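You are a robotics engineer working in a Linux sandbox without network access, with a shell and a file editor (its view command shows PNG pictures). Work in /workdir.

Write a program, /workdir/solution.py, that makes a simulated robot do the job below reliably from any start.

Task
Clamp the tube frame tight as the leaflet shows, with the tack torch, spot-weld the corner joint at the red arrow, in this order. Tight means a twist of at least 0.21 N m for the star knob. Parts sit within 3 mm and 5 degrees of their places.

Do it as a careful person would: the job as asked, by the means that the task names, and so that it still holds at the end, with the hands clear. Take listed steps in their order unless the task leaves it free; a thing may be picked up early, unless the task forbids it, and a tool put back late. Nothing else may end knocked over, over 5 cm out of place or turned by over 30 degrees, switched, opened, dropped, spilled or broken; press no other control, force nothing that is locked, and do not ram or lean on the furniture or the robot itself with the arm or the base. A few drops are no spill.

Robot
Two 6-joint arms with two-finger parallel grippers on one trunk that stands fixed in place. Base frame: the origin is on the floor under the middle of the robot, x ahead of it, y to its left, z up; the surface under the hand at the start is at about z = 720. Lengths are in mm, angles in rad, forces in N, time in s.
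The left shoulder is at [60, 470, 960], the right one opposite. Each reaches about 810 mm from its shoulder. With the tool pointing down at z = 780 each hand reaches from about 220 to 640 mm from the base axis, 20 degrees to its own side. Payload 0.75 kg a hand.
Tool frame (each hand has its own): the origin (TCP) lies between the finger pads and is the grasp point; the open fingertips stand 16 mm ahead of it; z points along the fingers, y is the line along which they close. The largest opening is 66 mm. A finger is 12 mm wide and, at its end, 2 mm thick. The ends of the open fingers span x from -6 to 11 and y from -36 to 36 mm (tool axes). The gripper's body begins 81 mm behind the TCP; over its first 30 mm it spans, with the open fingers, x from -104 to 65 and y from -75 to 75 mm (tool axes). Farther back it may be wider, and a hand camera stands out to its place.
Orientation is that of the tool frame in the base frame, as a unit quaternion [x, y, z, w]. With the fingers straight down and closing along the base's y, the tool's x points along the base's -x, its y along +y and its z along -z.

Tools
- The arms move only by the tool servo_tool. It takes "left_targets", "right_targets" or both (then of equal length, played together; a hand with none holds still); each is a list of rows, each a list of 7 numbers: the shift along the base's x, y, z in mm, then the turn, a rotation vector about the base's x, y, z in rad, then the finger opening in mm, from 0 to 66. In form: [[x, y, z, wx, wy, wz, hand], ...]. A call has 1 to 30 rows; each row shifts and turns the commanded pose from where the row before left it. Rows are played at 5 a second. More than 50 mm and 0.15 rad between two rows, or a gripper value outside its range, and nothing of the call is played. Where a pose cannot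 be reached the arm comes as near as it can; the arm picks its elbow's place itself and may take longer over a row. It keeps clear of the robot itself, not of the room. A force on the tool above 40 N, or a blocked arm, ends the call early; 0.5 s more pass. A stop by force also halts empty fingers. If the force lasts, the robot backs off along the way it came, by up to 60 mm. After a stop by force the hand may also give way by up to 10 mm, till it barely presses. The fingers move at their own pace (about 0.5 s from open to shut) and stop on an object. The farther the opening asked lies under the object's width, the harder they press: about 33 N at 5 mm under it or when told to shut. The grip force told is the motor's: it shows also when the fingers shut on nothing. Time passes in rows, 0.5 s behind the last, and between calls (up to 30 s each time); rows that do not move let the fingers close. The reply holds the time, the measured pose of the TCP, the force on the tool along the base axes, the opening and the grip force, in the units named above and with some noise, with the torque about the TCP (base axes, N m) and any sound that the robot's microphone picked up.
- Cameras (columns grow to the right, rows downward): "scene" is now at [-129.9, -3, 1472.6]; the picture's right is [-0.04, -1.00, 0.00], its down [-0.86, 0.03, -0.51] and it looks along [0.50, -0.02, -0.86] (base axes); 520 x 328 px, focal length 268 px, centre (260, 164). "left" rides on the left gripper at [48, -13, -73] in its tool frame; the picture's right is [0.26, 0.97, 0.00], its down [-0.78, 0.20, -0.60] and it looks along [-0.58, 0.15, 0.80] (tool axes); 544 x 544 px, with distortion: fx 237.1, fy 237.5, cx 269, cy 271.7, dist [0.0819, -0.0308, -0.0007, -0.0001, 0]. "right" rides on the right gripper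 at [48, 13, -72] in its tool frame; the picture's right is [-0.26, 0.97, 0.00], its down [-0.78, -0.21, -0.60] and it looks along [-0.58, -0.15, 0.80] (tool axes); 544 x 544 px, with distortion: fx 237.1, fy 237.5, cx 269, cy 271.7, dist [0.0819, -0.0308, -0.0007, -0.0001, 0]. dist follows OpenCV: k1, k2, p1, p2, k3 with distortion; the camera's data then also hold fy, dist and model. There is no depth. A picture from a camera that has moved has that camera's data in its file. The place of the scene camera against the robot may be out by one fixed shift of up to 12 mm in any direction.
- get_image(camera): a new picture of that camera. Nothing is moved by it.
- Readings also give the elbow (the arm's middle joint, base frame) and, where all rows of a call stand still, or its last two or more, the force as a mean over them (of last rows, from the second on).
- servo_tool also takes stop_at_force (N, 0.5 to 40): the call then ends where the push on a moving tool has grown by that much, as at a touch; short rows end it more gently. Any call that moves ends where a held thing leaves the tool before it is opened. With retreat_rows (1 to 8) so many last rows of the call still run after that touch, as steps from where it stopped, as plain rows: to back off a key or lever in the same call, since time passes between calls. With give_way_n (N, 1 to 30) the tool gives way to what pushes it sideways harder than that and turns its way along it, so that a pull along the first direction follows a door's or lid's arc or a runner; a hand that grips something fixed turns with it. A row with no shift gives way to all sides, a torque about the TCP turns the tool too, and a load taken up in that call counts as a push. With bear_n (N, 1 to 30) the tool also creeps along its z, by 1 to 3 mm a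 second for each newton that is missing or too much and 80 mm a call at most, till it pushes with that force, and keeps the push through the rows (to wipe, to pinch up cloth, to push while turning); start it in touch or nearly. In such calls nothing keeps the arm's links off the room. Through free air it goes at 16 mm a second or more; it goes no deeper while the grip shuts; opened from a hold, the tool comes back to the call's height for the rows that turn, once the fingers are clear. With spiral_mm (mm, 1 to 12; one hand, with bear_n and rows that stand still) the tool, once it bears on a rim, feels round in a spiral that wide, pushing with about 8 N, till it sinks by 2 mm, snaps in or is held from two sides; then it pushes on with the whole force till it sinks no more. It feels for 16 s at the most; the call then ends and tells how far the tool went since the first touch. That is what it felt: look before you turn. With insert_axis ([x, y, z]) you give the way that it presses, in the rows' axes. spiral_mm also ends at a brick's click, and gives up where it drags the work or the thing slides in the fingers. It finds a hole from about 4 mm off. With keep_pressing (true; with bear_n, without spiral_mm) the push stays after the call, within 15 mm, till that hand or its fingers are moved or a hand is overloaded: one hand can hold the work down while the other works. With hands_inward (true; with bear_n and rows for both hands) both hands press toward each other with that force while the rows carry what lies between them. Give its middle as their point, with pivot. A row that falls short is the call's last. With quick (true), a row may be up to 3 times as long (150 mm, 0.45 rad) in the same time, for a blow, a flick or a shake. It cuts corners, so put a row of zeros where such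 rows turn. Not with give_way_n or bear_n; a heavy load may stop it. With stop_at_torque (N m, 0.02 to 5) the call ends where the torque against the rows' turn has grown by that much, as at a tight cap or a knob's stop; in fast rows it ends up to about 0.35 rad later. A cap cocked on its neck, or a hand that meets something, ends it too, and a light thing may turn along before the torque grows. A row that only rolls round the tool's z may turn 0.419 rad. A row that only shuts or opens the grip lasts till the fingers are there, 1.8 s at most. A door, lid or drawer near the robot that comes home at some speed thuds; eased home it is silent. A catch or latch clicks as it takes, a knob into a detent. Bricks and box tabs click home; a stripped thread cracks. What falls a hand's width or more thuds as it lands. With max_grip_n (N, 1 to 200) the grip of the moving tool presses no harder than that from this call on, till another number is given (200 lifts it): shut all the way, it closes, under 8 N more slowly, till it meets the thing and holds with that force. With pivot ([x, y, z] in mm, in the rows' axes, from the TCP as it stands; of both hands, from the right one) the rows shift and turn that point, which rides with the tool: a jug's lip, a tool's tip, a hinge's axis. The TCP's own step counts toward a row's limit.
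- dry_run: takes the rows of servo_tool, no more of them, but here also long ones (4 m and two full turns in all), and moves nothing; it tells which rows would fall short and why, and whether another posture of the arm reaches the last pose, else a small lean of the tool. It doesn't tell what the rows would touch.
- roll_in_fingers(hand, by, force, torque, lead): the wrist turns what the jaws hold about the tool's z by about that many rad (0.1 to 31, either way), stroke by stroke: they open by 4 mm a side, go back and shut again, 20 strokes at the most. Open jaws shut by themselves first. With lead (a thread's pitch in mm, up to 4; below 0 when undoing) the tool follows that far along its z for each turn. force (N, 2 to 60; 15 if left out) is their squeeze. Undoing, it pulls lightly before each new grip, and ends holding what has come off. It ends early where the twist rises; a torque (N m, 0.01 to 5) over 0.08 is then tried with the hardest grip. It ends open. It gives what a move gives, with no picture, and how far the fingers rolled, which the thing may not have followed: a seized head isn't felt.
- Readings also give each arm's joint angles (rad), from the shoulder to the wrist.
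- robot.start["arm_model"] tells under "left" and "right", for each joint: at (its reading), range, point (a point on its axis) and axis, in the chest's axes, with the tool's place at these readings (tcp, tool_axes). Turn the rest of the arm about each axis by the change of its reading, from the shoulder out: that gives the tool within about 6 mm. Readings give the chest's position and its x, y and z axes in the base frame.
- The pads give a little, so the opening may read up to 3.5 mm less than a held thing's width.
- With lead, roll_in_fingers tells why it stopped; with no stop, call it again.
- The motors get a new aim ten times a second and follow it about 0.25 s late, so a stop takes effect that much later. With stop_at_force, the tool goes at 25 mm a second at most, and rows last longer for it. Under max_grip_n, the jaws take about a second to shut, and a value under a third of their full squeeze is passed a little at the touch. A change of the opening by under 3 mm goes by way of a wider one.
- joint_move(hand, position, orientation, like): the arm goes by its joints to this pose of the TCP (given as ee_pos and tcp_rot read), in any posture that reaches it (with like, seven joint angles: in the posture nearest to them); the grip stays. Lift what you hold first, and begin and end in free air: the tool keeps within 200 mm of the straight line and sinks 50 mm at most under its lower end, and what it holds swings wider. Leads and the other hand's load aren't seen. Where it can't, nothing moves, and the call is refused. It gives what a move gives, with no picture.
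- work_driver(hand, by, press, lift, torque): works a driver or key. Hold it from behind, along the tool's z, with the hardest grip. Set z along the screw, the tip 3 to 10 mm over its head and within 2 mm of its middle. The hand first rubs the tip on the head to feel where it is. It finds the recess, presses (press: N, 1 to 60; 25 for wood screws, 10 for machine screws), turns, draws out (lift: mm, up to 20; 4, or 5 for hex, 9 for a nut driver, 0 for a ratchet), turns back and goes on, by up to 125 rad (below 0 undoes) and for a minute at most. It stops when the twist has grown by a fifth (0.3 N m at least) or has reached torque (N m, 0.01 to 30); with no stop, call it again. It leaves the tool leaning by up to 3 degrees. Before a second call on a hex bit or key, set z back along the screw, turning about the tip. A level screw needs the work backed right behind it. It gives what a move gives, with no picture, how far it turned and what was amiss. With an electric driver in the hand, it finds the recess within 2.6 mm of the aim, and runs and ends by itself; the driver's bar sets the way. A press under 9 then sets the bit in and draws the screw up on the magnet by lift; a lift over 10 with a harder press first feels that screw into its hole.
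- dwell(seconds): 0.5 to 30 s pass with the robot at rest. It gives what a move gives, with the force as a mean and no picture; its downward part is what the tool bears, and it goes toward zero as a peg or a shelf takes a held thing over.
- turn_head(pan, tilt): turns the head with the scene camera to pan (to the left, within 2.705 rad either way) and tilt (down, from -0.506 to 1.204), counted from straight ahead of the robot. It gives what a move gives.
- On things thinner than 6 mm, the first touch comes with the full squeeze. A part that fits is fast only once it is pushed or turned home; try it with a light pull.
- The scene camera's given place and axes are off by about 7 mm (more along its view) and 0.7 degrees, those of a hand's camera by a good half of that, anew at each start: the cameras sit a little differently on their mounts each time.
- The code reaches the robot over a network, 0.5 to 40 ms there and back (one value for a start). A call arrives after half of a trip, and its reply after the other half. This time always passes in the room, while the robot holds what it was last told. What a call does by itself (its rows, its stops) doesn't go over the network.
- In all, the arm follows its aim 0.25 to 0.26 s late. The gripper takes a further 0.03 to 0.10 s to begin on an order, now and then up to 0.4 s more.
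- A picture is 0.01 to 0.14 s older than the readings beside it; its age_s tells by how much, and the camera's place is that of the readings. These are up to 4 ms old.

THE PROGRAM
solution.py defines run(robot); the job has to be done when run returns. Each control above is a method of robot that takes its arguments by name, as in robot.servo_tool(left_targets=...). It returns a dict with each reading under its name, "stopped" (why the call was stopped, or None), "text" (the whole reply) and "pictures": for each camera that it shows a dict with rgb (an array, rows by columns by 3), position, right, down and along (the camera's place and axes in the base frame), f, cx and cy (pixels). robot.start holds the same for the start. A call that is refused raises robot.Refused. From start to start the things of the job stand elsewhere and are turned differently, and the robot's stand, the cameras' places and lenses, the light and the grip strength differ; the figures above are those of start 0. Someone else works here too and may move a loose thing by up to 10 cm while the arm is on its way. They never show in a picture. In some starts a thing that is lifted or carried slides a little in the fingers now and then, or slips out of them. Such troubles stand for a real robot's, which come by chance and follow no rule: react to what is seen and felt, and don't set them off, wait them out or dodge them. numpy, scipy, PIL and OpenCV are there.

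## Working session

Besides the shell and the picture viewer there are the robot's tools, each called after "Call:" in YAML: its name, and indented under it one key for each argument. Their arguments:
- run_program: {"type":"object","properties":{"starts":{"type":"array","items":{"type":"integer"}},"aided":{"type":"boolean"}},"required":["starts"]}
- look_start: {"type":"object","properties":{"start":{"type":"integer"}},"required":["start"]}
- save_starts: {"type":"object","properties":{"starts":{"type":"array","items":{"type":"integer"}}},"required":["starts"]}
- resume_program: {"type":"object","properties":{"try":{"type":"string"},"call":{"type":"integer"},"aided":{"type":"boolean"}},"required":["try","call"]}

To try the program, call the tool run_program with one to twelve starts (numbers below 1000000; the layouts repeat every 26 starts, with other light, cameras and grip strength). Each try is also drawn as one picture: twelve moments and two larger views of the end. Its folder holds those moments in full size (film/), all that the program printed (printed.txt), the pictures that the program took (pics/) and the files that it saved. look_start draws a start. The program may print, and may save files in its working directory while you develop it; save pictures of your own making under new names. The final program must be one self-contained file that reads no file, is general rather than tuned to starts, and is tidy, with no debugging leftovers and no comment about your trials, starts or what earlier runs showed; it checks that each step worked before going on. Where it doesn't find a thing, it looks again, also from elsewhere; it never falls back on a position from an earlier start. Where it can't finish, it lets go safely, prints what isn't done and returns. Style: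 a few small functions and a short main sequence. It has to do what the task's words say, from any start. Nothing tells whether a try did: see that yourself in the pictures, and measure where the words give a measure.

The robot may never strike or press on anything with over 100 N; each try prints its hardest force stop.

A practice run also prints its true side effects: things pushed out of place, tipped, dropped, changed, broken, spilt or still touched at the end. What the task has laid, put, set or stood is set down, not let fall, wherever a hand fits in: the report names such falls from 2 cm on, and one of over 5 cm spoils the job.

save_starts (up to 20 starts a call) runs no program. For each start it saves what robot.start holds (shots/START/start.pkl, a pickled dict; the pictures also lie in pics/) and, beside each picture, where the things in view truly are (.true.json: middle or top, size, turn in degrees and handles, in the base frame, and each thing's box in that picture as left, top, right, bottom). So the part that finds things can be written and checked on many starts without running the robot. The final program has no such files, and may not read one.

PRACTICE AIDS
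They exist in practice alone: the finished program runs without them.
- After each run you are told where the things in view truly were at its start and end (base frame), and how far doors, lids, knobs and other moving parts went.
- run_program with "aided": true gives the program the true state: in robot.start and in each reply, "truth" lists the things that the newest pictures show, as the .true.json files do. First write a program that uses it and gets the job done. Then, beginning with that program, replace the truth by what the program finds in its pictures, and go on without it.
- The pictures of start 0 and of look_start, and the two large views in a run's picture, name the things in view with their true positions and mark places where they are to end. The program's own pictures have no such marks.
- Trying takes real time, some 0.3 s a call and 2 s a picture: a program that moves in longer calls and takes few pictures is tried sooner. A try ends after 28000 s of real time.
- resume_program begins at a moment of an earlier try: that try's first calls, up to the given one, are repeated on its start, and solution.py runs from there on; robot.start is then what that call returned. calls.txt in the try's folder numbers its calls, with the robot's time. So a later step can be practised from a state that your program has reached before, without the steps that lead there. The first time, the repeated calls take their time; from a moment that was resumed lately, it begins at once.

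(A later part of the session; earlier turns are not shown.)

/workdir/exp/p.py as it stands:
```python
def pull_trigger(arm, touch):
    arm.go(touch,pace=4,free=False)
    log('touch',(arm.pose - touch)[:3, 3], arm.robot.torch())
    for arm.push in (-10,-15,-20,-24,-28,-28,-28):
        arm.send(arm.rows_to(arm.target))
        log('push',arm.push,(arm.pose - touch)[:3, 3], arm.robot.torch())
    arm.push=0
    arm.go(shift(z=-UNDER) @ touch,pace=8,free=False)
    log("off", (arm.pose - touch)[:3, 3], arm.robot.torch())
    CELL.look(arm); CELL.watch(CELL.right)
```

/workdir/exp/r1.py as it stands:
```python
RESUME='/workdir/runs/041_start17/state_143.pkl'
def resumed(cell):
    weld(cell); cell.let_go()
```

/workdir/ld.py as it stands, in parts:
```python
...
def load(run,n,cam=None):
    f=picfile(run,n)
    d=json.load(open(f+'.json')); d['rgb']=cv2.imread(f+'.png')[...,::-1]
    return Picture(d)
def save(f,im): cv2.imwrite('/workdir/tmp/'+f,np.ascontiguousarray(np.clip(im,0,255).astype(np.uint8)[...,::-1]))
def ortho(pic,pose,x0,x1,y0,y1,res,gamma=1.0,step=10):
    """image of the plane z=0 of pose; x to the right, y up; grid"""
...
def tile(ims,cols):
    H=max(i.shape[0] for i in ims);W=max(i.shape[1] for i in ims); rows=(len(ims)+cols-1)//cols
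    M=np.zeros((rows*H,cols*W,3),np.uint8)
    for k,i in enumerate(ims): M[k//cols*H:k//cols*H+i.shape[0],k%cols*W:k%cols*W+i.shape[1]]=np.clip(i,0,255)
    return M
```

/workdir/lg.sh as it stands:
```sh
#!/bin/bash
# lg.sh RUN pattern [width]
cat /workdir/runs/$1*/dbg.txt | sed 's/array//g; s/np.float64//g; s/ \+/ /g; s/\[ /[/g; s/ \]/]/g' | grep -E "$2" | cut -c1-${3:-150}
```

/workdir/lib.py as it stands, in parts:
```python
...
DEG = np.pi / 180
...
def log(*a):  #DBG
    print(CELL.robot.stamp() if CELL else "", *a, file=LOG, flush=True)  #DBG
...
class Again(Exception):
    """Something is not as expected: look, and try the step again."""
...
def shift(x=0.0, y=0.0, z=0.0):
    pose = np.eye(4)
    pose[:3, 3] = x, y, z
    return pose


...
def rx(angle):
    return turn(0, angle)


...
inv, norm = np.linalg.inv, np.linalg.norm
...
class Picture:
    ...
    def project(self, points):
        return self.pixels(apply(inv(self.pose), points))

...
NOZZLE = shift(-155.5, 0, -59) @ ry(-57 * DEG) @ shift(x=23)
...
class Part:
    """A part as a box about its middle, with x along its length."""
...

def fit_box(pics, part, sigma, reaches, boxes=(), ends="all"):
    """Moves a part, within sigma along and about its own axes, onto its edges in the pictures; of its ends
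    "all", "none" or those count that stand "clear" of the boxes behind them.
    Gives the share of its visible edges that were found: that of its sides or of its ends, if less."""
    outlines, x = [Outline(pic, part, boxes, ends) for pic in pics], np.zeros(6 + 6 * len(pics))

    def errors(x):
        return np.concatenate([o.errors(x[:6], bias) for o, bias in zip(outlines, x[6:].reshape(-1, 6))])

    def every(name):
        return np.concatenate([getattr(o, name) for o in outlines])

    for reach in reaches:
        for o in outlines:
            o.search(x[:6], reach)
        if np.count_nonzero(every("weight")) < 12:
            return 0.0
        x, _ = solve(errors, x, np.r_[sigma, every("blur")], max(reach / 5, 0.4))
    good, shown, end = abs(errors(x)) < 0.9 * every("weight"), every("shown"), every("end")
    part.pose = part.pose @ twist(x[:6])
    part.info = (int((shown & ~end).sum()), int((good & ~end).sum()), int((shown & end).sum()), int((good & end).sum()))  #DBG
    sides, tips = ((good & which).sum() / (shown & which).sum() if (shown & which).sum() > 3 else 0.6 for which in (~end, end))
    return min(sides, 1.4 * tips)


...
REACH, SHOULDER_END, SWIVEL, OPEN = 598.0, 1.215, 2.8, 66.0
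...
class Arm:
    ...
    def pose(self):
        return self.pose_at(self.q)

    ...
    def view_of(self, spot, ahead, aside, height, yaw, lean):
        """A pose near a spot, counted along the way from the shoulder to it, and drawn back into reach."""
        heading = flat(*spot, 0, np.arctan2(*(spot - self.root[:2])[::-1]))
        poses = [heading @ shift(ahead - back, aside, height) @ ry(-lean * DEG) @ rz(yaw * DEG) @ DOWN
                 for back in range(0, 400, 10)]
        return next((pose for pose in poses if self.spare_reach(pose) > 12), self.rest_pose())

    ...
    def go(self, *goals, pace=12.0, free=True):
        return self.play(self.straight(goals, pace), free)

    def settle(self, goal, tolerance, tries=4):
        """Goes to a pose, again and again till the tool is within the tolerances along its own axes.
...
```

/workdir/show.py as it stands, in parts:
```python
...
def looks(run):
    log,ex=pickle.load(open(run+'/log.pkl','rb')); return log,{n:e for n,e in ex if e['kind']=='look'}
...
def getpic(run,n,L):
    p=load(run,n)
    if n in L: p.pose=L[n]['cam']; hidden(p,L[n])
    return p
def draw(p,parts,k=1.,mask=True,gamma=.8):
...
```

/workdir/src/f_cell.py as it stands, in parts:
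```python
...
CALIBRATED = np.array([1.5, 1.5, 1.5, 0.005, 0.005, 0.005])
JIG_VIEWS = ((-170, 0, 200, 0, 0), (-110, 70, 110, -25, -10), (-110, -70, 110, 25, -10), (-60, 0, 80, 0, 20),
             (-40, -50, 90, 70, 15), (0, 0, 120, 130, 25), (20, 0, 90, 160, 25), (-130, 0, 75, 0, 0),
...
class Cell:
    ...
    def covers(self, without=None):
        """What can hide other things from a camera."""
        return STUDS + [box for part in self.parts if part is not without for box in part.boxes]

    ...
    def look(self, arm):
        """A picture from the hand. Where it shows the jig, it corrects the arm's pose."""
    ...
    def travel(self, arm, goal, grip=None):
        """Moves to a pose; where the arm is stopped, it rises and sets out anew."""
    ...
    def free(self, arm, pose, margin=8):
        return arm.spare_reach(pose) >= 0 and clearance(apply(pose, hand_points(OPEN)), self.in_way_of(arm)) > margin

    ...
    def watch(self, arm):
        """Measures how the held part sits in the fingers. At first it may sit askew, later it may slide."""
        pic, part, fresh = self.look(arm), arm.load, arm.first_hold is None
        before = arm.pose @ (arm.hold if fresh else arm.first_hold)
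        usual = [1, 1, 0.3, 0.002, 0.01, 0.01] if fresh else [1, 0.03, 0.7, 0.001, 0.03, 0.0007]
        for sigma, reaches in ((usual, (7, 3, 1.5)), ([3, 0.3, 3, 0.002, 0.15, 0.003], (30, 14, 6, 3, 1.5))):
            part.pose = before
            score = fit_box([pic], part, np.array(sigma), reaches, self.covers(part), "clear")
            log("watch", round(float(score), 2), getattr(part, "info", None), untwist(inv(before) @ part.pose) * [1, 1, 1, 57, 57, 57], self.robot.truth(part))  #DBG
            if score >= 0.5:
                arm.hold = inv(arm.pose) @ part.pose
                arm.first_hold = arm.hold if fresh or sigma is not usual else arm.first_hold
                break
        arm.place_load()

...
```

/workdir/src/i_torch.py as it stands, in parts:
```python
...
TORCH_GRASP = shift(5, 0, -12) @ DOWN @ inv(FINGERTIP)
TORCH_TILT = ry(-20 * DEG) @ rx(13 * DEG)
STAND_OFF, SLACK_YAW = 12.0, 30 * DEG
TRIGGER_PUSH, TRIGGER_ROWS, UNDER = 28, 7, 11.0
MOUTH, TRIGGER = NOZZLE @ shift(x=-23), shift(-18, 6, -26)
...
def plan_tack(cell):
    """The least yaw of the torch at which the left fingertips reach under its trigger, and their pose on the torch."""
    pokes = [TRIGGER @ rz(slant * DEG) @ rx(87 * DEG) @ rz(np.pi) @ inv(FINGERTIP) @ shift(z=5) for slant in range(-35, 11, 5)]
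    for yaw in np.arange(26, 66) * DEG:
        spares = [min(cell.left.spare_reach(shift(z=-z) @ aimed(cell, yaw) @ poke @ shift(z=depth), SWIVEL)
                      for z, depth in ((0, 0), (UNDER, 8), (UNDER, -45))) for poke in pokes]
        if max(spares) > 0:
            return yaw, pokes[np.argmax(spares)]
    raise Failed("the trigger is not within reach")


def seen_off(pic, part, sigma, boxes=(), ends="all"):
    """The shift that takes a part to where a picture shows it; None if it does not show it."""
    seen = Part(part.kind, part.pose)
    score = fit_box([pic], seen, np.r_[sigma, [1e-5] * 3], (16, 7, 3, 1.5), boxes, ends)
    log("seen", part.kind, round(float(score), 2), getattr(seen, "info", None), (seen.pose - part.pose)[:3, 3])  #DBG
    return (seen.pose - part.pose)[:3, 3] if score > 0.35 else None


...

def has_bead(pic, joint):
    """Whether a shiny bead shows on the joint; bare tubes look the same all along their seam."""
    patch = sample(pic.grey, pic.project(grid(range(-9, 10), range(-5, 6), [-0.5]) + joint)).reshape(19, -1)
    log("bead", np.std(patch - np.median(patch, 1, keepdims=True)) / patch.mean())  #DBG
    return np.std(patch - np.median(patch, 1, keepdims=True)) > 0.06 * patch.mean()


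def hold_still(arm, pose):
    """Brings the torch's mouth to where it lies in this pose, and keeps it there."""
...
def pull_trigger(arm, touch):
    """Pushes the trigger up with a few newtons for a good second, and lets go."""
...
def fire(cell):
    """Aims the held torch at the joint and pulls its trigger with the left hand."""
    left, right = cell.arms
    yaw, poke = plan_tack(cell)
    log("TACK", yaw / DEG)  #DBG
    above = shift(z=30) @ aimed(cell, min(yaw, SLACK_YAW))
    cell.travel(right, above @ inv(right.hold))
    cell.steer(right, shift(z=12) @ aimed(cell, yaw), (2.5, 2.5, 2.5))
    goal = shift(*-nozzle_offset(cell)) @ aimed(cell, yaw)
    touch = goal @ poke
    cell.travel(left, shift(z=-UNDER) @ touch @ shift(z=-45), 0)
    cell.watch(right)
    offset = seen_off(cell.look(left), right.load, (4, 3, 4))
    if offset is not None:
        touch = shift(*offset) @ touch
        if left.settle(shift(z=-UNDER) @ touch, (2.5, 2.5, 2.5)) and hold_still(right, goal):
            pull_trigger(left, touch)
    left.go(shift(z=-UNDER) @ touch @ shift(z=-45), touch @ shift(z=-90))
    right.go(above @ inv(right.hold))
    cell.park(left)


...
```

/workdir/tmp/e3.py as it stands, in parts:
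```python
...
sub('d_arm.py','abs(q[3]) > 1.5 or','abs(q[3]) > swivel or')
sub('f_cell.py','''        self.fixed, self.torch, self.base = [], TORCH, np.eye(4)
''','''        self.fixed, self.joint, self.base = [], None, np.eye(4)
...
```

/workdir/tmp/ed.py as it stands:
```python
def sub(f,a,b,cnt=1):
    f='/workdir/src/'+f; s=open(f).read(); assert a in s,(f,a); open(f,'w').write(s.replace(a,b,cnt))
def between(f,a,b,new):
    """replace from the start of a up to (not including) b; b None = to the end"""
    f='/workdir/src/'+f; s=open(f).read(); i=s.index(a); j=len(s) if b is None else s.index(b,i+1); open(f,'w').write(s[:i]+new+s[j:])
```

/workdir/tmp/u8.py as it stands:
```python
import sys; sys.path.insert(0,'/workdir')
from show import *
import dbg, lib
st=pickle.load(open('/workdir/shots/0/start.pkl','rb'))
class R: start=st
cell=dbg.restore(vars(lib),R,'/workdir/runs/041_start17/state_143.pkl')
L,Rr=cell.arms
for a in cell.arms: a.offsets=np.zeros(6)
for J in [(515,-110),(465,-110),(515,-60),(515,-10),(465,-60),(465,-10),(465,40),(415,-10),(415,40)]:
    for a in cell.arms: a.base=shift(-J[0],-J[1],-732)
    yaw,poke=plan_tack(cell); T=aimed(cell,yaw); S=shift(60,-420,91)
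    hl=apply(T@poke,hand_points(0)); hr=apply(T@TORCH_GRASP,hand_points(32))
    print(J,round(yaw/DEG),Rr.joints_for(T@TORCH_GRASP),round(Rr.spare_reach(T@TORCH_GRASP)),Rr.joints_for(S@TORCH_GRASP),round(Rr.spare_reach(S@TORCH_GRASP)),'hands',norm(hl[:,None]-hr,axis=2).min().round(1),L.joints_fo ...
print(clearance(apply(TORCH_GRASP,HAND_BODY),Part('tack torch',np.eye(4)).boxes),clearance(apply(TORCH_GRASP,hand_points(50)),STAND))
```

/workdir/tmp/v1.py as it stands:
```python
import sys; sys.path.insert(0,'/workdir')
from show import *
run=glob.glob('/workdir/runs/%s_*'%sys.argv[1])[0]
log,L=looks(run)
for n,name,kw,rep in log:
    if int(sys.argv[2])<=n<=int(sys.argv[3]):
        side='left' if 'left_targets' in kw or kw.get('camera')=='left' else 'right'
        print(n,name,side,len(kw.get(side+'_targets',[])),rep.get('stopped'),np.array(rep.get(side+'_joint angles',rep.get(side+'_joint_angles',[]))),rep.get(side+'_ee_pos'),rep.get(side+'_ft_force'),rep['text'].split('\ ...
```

```bash
cd /workdir && python3 show.py -1,3 045 14 20 25 48 49 62; grep -h "click" runs/0[23]*/dbg.txt | head; grep -l "SOUND" runs/0[23]*/dbg.txt
```

```text
[40 1462s] SOUND heard: click
[40 1462s] press 0 [186.9   69.54  44.12] ['heard: click', 'stops so far: 2, the hardest at 40 N']
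[23 1446s] SOUND heard: click
[23 1446s] ['heard: click']
[21 1439s] SOUND heard: click
[21 1439s] 43 43.0 2.4 ['heard: click'] [ 0.62 -2.2   0.79] [(-180.0, 1, array([  60., -421.,   91.]))]
[24 1444s] SOUND heard: click, click
[24 1444s] 40 40.7 3.7 ['heard: click, click', 'stopped in row 5 (right hand): the held thing left the tool; the commanded pose is now the measured one'] [-0.28 -2.8   2.08] [(-180.0, 0, array([  59., -421.,   91.]))]
[35 1464s] SOUND heard: click
[35 1464s] force 4 41.2 5.0 ['heard: click']
runs/025_start0/dbg.txt
runs/026_start0/dbg.txt
runs/028_start0/dbg.txt
runs/033_start0/dbg.txt
runs/034_start0/dbg.txt
runs/035_start0/dbg.txt
runs/036_start0/dbg.txt
runs/037_start0/dbg.txt
runs/038_start0/dbg.txt
runs/039_start0/dbg.txtTraceback (most recent call last):
  File "/workdir/show.py", line 34, in <module>
    p=getpic(run,n,L); im=draw(p,L[n]['parts'] if n in L else [],k)
  File "/workdir/show.py", line 13, in getpic
    p=load(run,n)
  File "/workdir/ld.py", line 13, in load
    f=picfile(run,n)
  File "/workdir/ld.py", line 11, in picfile
    return _c[run][n][:-4]
           ~~~~~~~^^^
KeyError: 62
```

```bash
cd /workdir && python3 show.py -1,3 045 14 20 25 48 49 63; for r in 026 033 036 037 038 039 040; do echo == $r; ./lg.sh $r 'SOUND|push|press|off' 160 | head -12; done
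```

```text
== 026
[23 1446s] SOUND heard: click
== 033
[27 1449s] push 0 [-0.62 -1.22 1.01] 0 [([-77.68, -149.24, 30.21]), 1.3, (180.0, 19, ([51., -151., 139.]))]
[28 1450s] SOUND heard: click
[28 1450s] push 30 [-2.1 -0.83 -4.88] 1 [([-77.59, -149.44, 29.71]), 0.1, (180.0, 19, ([51., -151., 139.]))]
[30 1457s] off 0 [0.21 1.85 8.76] 0 [([-78.44, -150.24, 28.1]), 0.1, (180.0, 19, ([50., -152., 137.]))]
== 036
[26 1446s] push 0 [-0.3 -0.75 0.79] 0 [([-76.36, -151.65, 31.41]), 2.0, (180.0, 19, ([52., -153., 141.]))]
[27 1447s] SOUND heard: click
[27 1447s] push 30 [-0.92 -0.32 -4.23] 1 [([-76.56, -152.05, 31.01]), 1.3, (180.0, 19, ([52., -153., 141.]))]
[29 1449s] off 0 [1.03 -0.58 12.71] 0 [([-77.08, -152.25, 30.46]), 0.3, (180.0, 19, ([52., -153., 140.]))]
== 037
[31 1456s] SOUND heard: click
[31 1456s] off 25 [0.12 0.54 11.46] 1 [([-75.3 , -149.75, 31.9]), -5.9, (180.0, 19, ([54., -151., 141.]))]
== 038
[6 1420s] SOUND heard: click
[6 1420s] off 11 [-1.06 3.16 13.74] 1 [(180.0, 0, ([60., -420., 91.]))]
== 039
[7 1421s] SOUND heard: click
[7 1421s] off 11 [-0.55 2.28 13.61] 1 [(180.0, 0, ([60., -420., 91.]))]
== 040
[28 1448s] push [-0.54 -0.16 -2.53] [([-76.41, -151.1 , 32.06]), -6.2, (180.0, 19, ([52., -153., 142.]))]
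[29 1449s] SOUND heard: click
```

View /workdir/tmp/a.png

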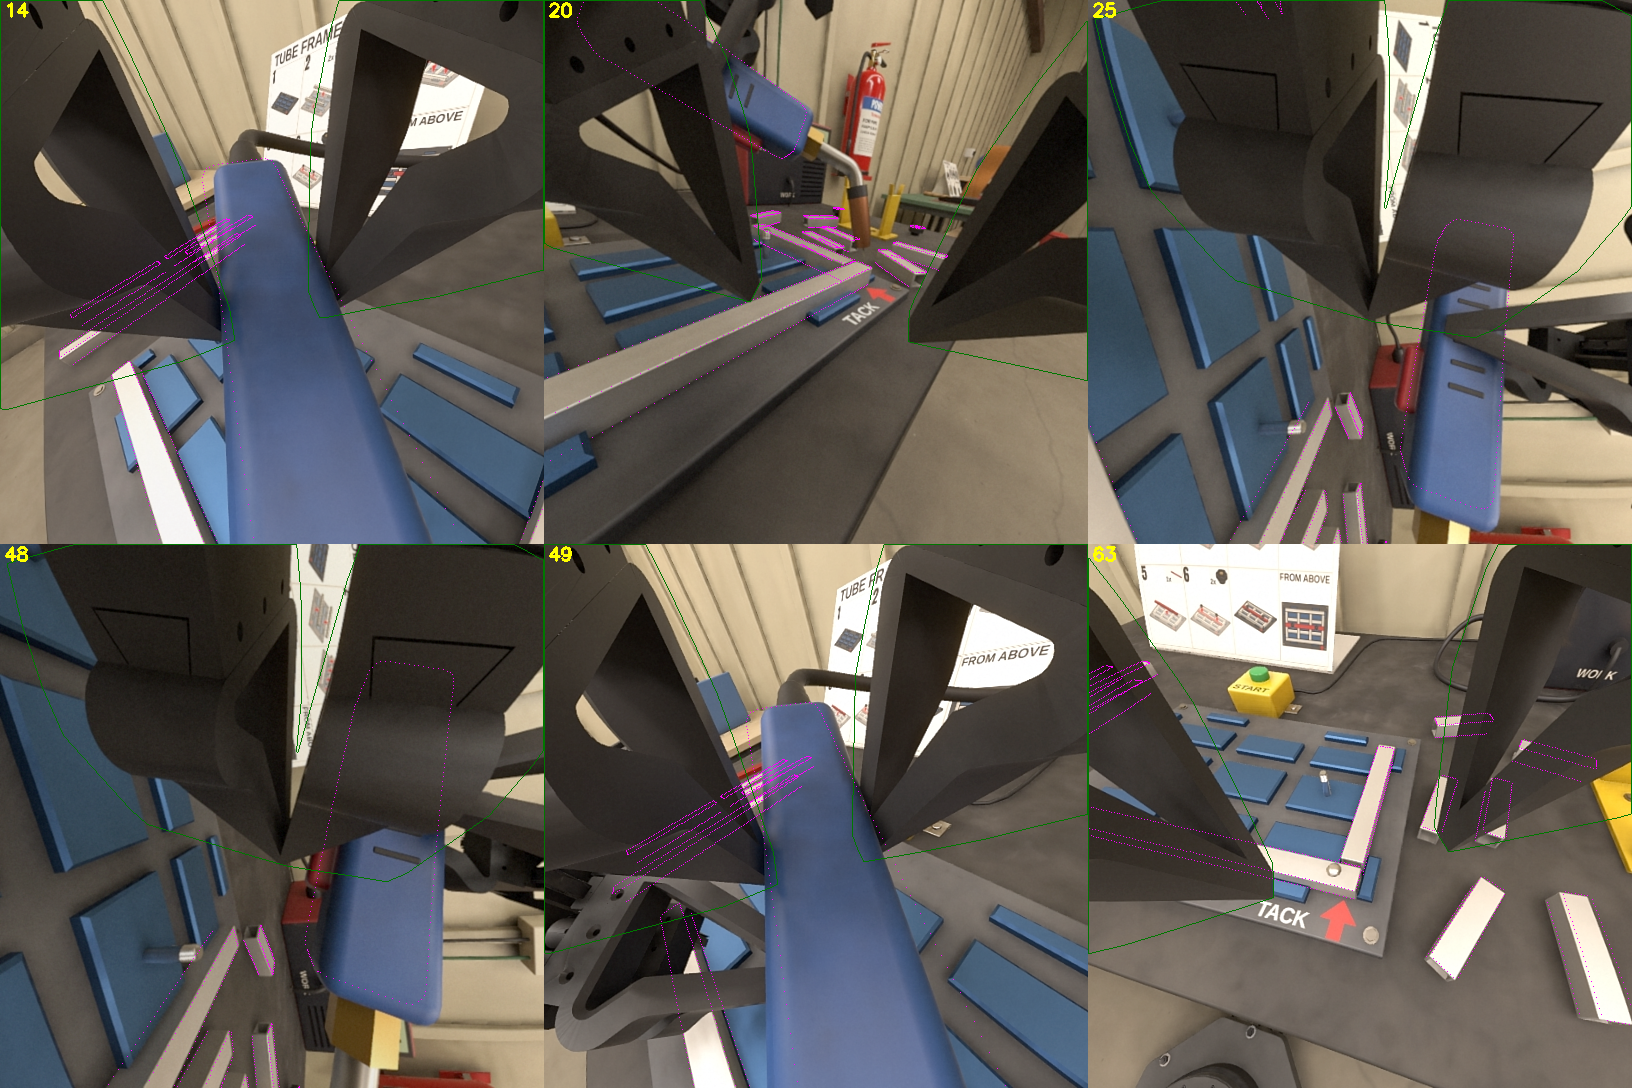

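```bash
cd /workdir/tmp && cat > e1.py <<'E'
from ed import *
sub('i_torch.py','rx(13 * DEG)','rx(10 * DEG)')
sub('i_torch.py','rx(87 * DEG)','rx(90 * DEG)')
sub('i_torch.py','(UNDER, 8)','(UNDER, 4)')
sub('i_torch.py','28, 7, 11.0','28, 7, 10.0')
between('f_cell.py','        usual = [1, 1, 0.3','            part.pose = before','''        usual = np.maximum(ASKEW if fresh else SLIDE, (part.kind == "tack torch") * PULLED_BY_LEAD)
        for sigma, reaches in ((usual, (7, 3, 1.5)), (np.maximum(usual, FAR_SLIDE), (30, 14, 6, 3, 1.5))):
''')
sub('f_cell.py','part, np.array(sigma), reaches','part, sigma, reaches')
sub('f_cell.py','JIG_VIEWS =','''ASKEW, SLIDE, FAR_SLIDE, PULLED_BY_LEAD = np.array([(1, 1, 0.3, 0.002, 0.01, 0.01), (1, 0.03, 0.7, 0.001, 0.03, 0.0007),
                                                    (3, 0.3, 3, 0.002, 0.15, 0.003), (0, 0.5, 0, 0.01, 0, 0.04)])
JIG_VIEWS =''')
between('i_torch.py','def seen_off','def has_bead','''def seen_off(pics, part, sigma, boxes=(), ends="all"):
    """The shift that takes a part to where the pictures show it."""
    seen = Part(part.kind, part.pose)
    score = fit_box(pics, seen, np.r_[sigma, [1e-5] * 3], (16, 7, 3, 1.5), boxes, ends)
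    log("seen", part.kind, round(float(score), 2), getattr(seen, "info", None), (seen.pose - part.pose)[:3, 3])  #DBG
    if score < 0.35:
        raise Again(f"the {part.kind} is not to be seen")
    return (seen.pose - part.pose)[:3, 3]


def nozzle_offset(cell):
    """By how much the nozzle lies off where the right arm takes it to be.
    The left hand sees it from two sides, and measures it against the tube under it."""
    left, pics = cell.left, []
    for aside, height, yaw, lean in ((-90, 80, 20, 30), (60, 70, -15, 30)):
        poses = [left.view_of(cell.joint[:2], ahead, aside, height, yaw, lean) for ahead in range(-60, -300, -20)]
        cell.travel(left, next((pose for pose in poses if cell.free(left, pose, 25)), poses[-1]), OPEN)
        pics.append(cell.look(left))
    cell.watch(cell.right)
    tube = min(cell.parts, key=lambda part: norm(part.pose[:3, 3] - cell.joint * [0, 1, 0.5]))
    level = seen_off(pics, tube, (0.1, 0.3, 2), cell.covers(tube), "none")
    return seen_off(pics, Part("nozzle", cell.right.load.pose @ NOZZLE), (4, 4, 4)) - level


''')
between('i_torch.py','    offset = seen_off(cell.look(left)','    left.go(shift(z=-UNDER) @ touch @ shift(z=-45), touch','''    touch = shift(*seen_off([cell.look(left)], right.load, (3, 2, 3))) @ touch
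    if left.settle(shift(z=-UNDER) @ touch, (2.5, 2.5, 2.5)) and hold_still(right, goal):
        pull_trigger(left, touch)
''')
E
python3 e1.py; cd ..; sed -i 's/(-10,-15,-20,-24,-28,-28,-28)/(-10,-15,-20,-24,-28,-28,-28,-34,-40,-46)/' exp/p.py; python3 build.py exp/r1.py exp/p.py; python3 tmp/u8.py
```

```text
1656 lines
(515, -110) 57 [ 0.49  0.65  1.27  0.37  1.04 -0.7 ] 77 [-0.11  0.75  1.21  0.    1.18 -0.11] 68 hands 3.5 [ 1.02  1.16  0.85 -2.21  0.31 -2.71]
(465, -110) 43 [ 0.5   0.49  1.54  0.35  0.84 -0.48] 124 [-0.13  0.59  1.51  0.    1.05 -0.13] 118 hands 2.2 [ 0.93  1.16  0.82  1.98  0.26 -0.76]
(515, -60) 37 [ 0.52  0.71  1.16  0.26  0.97 -0.27] 61 [-0.02  0.74  1.23  0.    1.17 -0.02] 72 hands 3.8 [ 0.86  1.17  0.87  2.53  0.29 -1.34]
(515, -10) 26 [0.58 0.77 1.03 0.16 0.97 0.03] 45 [0.08 0.74 1.22 0.   1.18 0.08] 70 hands 5.2 [ 0.8   1.13  1.    2.54  0.46 -1.42]
(465, -60) 26 [ 0.55  0.53  1.48  0.2   0.78 -0.06] 112 [-0.02  0.58  1.53  0.    1.04 -0.02] 121 hands 4.2 [ 0.9   1.15  0.92  2.46  0.38 -1.31]
(465, -10) 26 [0.63 0.62 1.32 0.15 0.84 0.07] 85 [0.08 0.58 1.52 0.   1.04 0.08] 120 hands 4.2 [ 0.84  1.02  1.21  2.54  0.54 -1.44]
(465, 40) 26 [0.71 0.73 1.11 0.11 0.92 0.17] 54 [0.19 0.6  1.48 0.   1.06 0.19] 113 hands 5.2 [ 0.81  0.92  1.46  2.74  0.68 -1.65]
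(415, -10) 26 [0.69 0.49 1.54 0.13 0.73 0.13] 124 [0.09 0.44 1.76 0.   0.93 0.09] 169 hands 4.2 [ 0.92  0.93  1.41  2.75  0.61 -1.63]
(415, 40) 26 [0.77 0.6  1.35 0.08 0.81 0.24] 91 [0.21 0.46 1.73 0.   0.95 0.21] 161 hands 4.2 [ 0.85  0.84  1.62  2.71  0.73 -1.63]
30.0 26.382934029347915
```

Call:
resume_program:
  try: "041_start17"
  call: 143
  aided: true

```text
start 17: the program ran to its end; ended at 347 s after 67 calls; force stops 0; side effects: none; picture: runs/046_start17/film.png
truly, at the start (base frame, mm): long tube middle [517.0, 115.0, 730.0], turned -8.0 degrees; long tube middle [520.0, 181.0, 730.0], turned 0.0 degrees; cross tube middle [445.0, 225.0, 730.0], turned 0.0 degrees; cross tube middle [666.0, 231.0, 730.0], turned -7.0 degrees; cross tube middle [460.0, 273.0, 730.0], turned 0.0 degrees; cross tube middle [635.0, 275.0, 730.0], turned 0.0 degrees; short tube middle [418.0, -358.0, 730.0], turned -29.0 degrees; short tube middle [422.0, -439.0, 730.0], turned -176.0 degrees; short tube middle [532.0, -330.0, 730.0], turned -10.0 degrees; short tube middle [542.0, -387.0, 730.0], turned -9.0 degrees; short tube middle [694.0, -353.0, 730.0], turned -71.0 degrees; short tube middle [641.0, -459.0, 730.0], turned 73.0 degrees; clamp bar middle [616.0, 379.0, 725.0], turned 165.0 degrees; star knob middle [492.0, -624.0, 730.0], turned -93.0 degrees; tack torch middle [547.0, -530.0, 800.0], turned 180.0 degrees; frame jig middle [515.0, -110.0, 746.0], turned -90.0 degrees
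truly, at the end (base frame, mm): long tube middle [425.0, -110.0, 742.0], turned -90.0 degrees; long tube middle [520.0, 181.0, 730.0], turned 0.0 degrees; cross tube middle [519.0, -260.0, 742.0], turned -180.0 degrees; cross tube middle [666.0, 231.0, 730.0], turned -7.0 degrees; cross tube middle [460.0, 273.0, 730.0], turned 0.0 degrees; cross tube middle [635.0, 275.0, 730.0], turned 0.0 degrees; short tube middle [418.0, -358.0, 730.0], turned -29.0 degrees; short tube middle [422.0, -439.0, 730.0], turned -176.0 degrees; short tube middle [532.0, -330.0, 730.0], turned -10.0 degrees; short tube middle [542.0, -387.0, 730.0], turned -9.0 degrees; short tube middle [694.0, -353.0, 730.0], turned -71.0 degrees; short tube middle [641.0, -459.0, 730.0], turned 73.0 degrees; clamp bar middle [616.0, 379.0, 725.0], turned 165.0 degrees; star knob middle [700.0, -601.0, 730.0], turned 47.0 degrees; star knob middle [492.0, -624.0, 730.0], turned -93.0 degrees; tack torch middle [548.0, -531.0, 800.0], turned -179.0 degrees
truly, parts that move: weld start button slides from 0 (shut) to 4 (open) mm: -0 at the start, -0 to -0 on the way, -0 at the end
real 72 s
```

```bash
cd /workdir && ./lg.sh 046 '^\[' 220; python3 - <<'E'
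import sys; sys.path.insert(0,'/workdir')
from show import *
log,L=looks('/workdir/runs/046_start17'); print(list(L))
import os; ks=list(L); os.system('python3 show.py -1,3 046 '+' '.join(map(str,[ks[3],ks[4],ks[5],ks[8],ks[9],ks[-1]])))
E
```

```text
[4 259s] refind tack torch 0.75 (271, 253, 99, 53) [-5.84 0.75 -1.73 -0. -0.04 0.38] T-err [25.38 0.21 21.27] yaw 0.0 tilt 0/0.0
[6 261s] refind tack torch 1.0 (119, 119, 19, 17) [3.15 0.25 0. -0. -0. -0.06] T-err [28.53 0.47 21.28] yaw -0.0 tilt 0/0.0
[9 264s] gripped 31.6 [-0.41 -0.11 0.71] 33.2
[11 266s] watch 1.0 (80, 80, 16, 16) [1.23 0.11 0.1 -0. 0.22 0.07] T-err [29.89 0.38 20.37] yaw 0.1 tilt 1/1.2
[11 266s] TACK 56.0
[14 272s] watch 0.81 (80, 65, 16, 16) [0.58 0.17 -0.29 0.02 0.41 -0.47] T-err [16.23 15.21 29.47] yaw -0.3 tilt 21/21.5
[14 272s] steer [-4.73 -4.46 1.52 -4.94 -11.8 0.71]
[15 274s] steer [-3.79 -2.77 0.66 -3.85 -6.61 -0.17]
[16 276s] steer [-2.29 -3.35 0.07 -2.31 -5.8 0.3]
[17 277s] steer [-0.22 -2.24 2.19 -0.23 -3.84 2.13]
[18 279s] steer [-1.71 -1.37 -1.52 -1.72 -2.68 -1.4]
[24 289s] watch 0.84 (80, 67, 16, 14) [0.86 0.35 -0.21 -0.07 1.46 -1.43] T-err [15.34 16.88 29.89] yaw -0.1 tilt 21/21.1
[24 289s] seen cross tube 0.78 (271, 211, 0, 0) [-0. -0.05 -0.24]
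[24 289s] seen nozzle 0.95 (88, 84, 21, 21) [-0.85 -3.1 -0.13]
[24 289s] tight travel -3.751815389455942 -3.048715244236263
[26 294s] watch 0.86 (80, 69, 16, 14) [0.86 0.37 -0.21 -0.07 1.48 -1.48] T-err [14.85 16.31 29.49] yaw -0.1 tilt 21/21.0
[27 294s] seen tack torch 0.77 (75, 58, 21, 20) [-1.59 -5.94 -1.29]
[33 301s] aim [0.12 1.8 2.]
[35 303s] aim [0.13 1.83 1.28]
[37 306s] aim [-1.53 1.47 -1.37]
[39 308s] aim [-0.98 -0.4 -0.78]
[40 309s] touch [-1.06 0.65 -7.04] [([-76.72, -145.67, 30.27]), -3.6, (-124.0, 22, ([2., -51., 137.]))]
[41 310s] push -10 [-1.4 0.04 -4.82] [([-76.72, -145.77, 30.27]), -3.4, (-124.0, 22, ([2., -51., 137.]))]
[42 310s] push -15 [-1.47 0.26 -5.02] [([-76.62, -145.57, 30.57]), -5.2, (-124.0, 22, ([2., -51., 138.]))]
[43 311s] push -20 [-1.57 -0.04 -4.38] [([-76.62, -145.57, 30.67]), -3.1, (-124.0, 22, ([2., -51., 138.]))]
[44 312s] push -24 [-1.5 -0.06 -4.02] [([-76.42, -145.67, 30.97]), -4.0, (-125.0, 22, ([2., -51., 138.]))]
[45 313s] push -28 [-1.45 -0.31 -2.92] [([-76.42, -145.86, 30.97]), -2.3, (-125.0, 22, ([2., -51., 138.]))]
[46 313s] push -28 [-1.23 -0.31 -2.51] [([-75.97, -145.9 , 31.33]), -2.4, (-125.0, 22, ([2., -51., 139.]))]
[47 314s] push -28 [-1.26 -0.32 -2.04] [([-75.76, -146.02, 31.83]), -1.7, (-125.0, 22, ([3., -51., 139.]))]
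[48 315s] push -34 [-0.44 -0.84 -0.33] [([-74.75, -146.22, 33.25]), -1.4, (-125.0, 22, ([3., -52., 141.]))]
[49 316s] push -40 [0.42 -1.07 1.44] [([-74.04, -146.16, 34.27]), -0.7, (-125.0, 22, ([4., -52., 143.]))]
[50 316s] push -46 [0.6 -1.49 3.01] [([-73.38, -146.12, 35.33]), 0.6, (-125.0, 22, ([4., -52., 144.]))]
[51 318s] off [-0.02 -1.28 -3.77] [([-72.68, -146.63, 36.03]), -3.6, (-125.0, 22, ([4., -52., 145.]))]
[53 318s] watch 0.93 (81, 75, 16, 14) [1.05 0.45 -0.07 -0.15 2.08 -2.43] T-err [14.78 15.82 30.55] yaw 0.6 tilt 22/22.0
[59 333s] watch 1.0 (81, 81, 16, 14) [0.9 0.25 -0.02 -0.07 2.16 -1.57] T-err [29.37 1.95 20.62] yaw -0.2 tilt 1/0.5
[59 333s] steer [2.02 -1.66 2.35 1.94 2.55 3.34]
[60 334s] steer [1.8 0.94 1.87 1.79 2.1 1.95]
[66 343s] bead 0.17919481
[2, 4, 6, 11, 14, 21, 23, 24, 26, 27, 52, 53, 59, 66]
```

View /workdir/tmp/a.png

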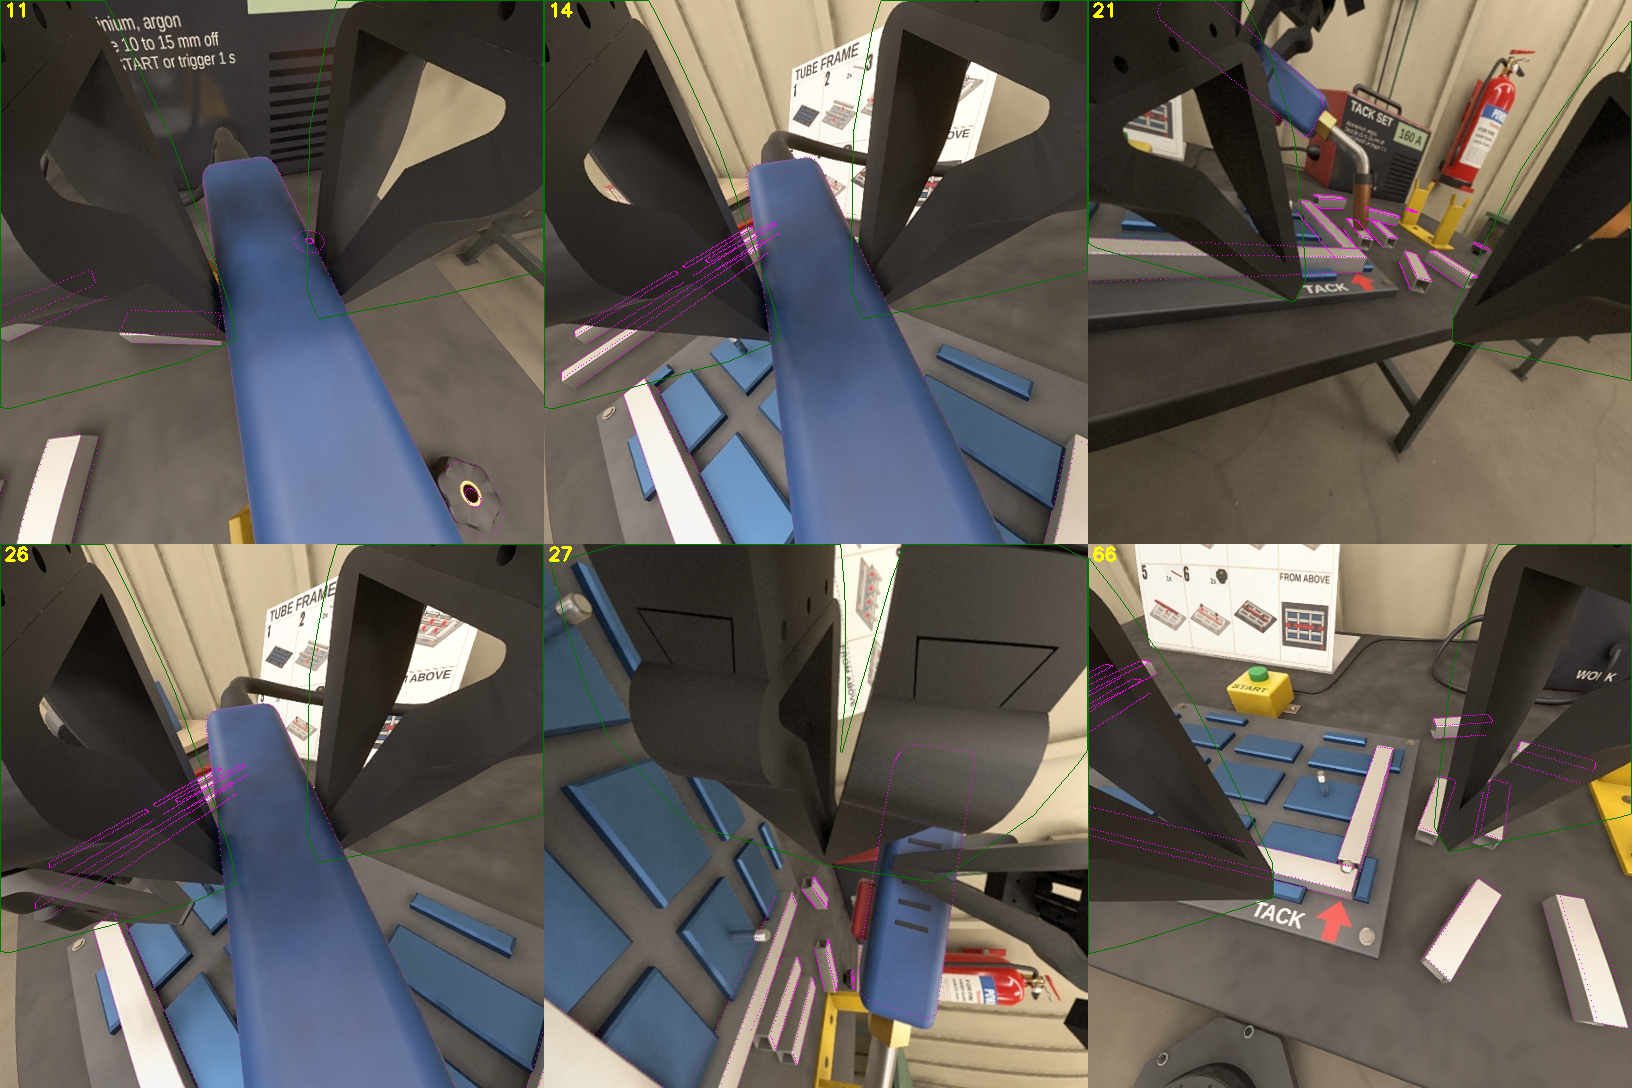

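```bash
cd /workdir && python3 tmp/v1.py 046 25 52 | grep left; python3 - <<'E'
import sys; sys.path.insert(0,'/workdir')
from show import *
run='/workdir/runs/046_start17'
log,L=looks(run); p=getpic(run,66,L)
a=ortho(p,shift(z=21),-110,-50,-180,-120,0.12)
ims=[a]
for n in (21,23):
    q=getpic(run,n,L); torch=[P for k,P in L[24]['parts'] if k=='tack torch'][0]
    im=draw(q,[('nozzle',torch@NOZZLE),('tack torch',torch)]+[x for x in L[n]['parts'] if 'tube' in x[0]],4,False)
    c=q.project(np.array([[-70,-140,55.]]))[0]; c=((543-c)*4).astype(int); ims.append(im[max(c[1]-300,0):c[1]+300,max(c[0]-300,0):c[0]+300]); print(L[n]['info'],q.pose[:3,3])
q=getpic(run,27,L); print(L[27]['info'],q.pose[:3,3])
save('a.png',tile(ims,3))
E
```

```text
25 servo_tool left 21 None [ 0.84  0.96  0.    1.18  2.34  0.35 -1.12] [499.0, -98.3, 858.2] [7.6, -11.1, -8.3] t: 294.4
27 get_image left 0 None [] None None taken
28 servo_tool left 7 None [ 0.87  1.19  0.    0.78  1.81  0.25 -0.56] [513.3, -142.4, 835.4] [-7.0, 11.3, 11.3] t: 296.5
29 servo_tool left 2 None [ 0.87  1.19  0.    0.78  1.82  0.24 -0.56] [512.3, -143.4, 835.4] [-0.9, 2.9, 3.4] t: 297.4
30 servo_tool left 2 None [ 0.87  1.19  0.    0.78  1.82  0.25 -0.56] [512.1, -143.7, 835.7] [-5.7, 9.3, 9.8] t: 298.3
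31 servo_tool left 2 None [ 0.87  1.19  0.    0.77  1.79  0.25 -0.54] [512.3, -144.6, 838.0] [-7.0, 9.7, 8.6] t: 299.2
40 servo_tool left 4 None [ 0.87  1.18  0.    0.78  1.77  0.26 -0.52] [511.1, -143.8, 841.1] [8.3, -11.7, -16.2] t: 309.0
41 servo_tool left 1 None [ 0.87  1.18  0.    0.78  1.78  0.26 -0.52] [510.8, -144.4, 843.4] [8.6, -11.0, -16.4] t: 309.8
42 servo_tool left 1 None [ 0.87  1.18  0.    0.78  1.76  0.26 -0.5 ] [510.7, -144.2, 843.2] [4.1, -3.2, -12.0] t: 310.5
43 servo_tool left 1 None [ 0.87  1.18  0.    0.78  1.77  0.26 -0.5 ] [510.6, -144.5, 843.8] [5.5, -6.6, -15.3] t: 311.2
44 servo_tool left 1 None [ 0.87  1.18  0.    0.78  1.77  0.26 -0.5 ] [510.7, -144.5, 844.2] [6.6, -6.2, -17.9] t: 311.9
45 servo_tool left 1 None [ 0.87  1.18  0.    0.78  1.72  0.26 -0.46] [510.6, -144.8, 845.2] [-0.1, 0.5, -13.3] t: 312.6
46 servo_tool left 1 None [ 0.87  1.18  0.    0.78  1.72  0.26 -0.46] [510.8, -144.8, 845.6] [0.9, 0.1, -14.1] t: 313.3
47 servo_tool left 1 None [ 0.87  1.18  0.    0.77  1.72  0.26 -0.46] [510.8, -144.8, 846.1] [-0.3, 0.2, -14.2] t: 314.0
48 servo_tool left 1 None [ 0.87  1.18  0.    0.77  1.73  0.26 -0.46] [511.6, -145.3, 847.8] [-2.1, 1.6, -13.2] t: 314.8
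49 servo_tool left 1 None [ 0.87  1.18  0.    0.77  1.75  0.26 -0.48] [512.5, -145.5, 849.6] [-0.8, 1.3, -14.0] t: 315.5
50 servo_tool left 1 None [ 0.87  1.18  0.    0.77  1.75  0.26 -0.48] [512.7, -145.9, 851.2] [4.2, -3.7, -21.3] t: 316.2
51 servo_tool left 4 None [ 0.87  1.19  0.    0.77  1.83  0.26 -0.58] [512.4, -145.6, 844.6] [-2.4, 3.2, 6.3] t: 317.5
52 get_image left 0 None [] None None taken
None [-285.41   -6.01  122.98]
(244, 243, np.float64(0.97), 0.13) [-133.28   93.44  106.52]
(194, 194, np.float64(0.98), 0.12) [-106.09   44.65  142.68]
```

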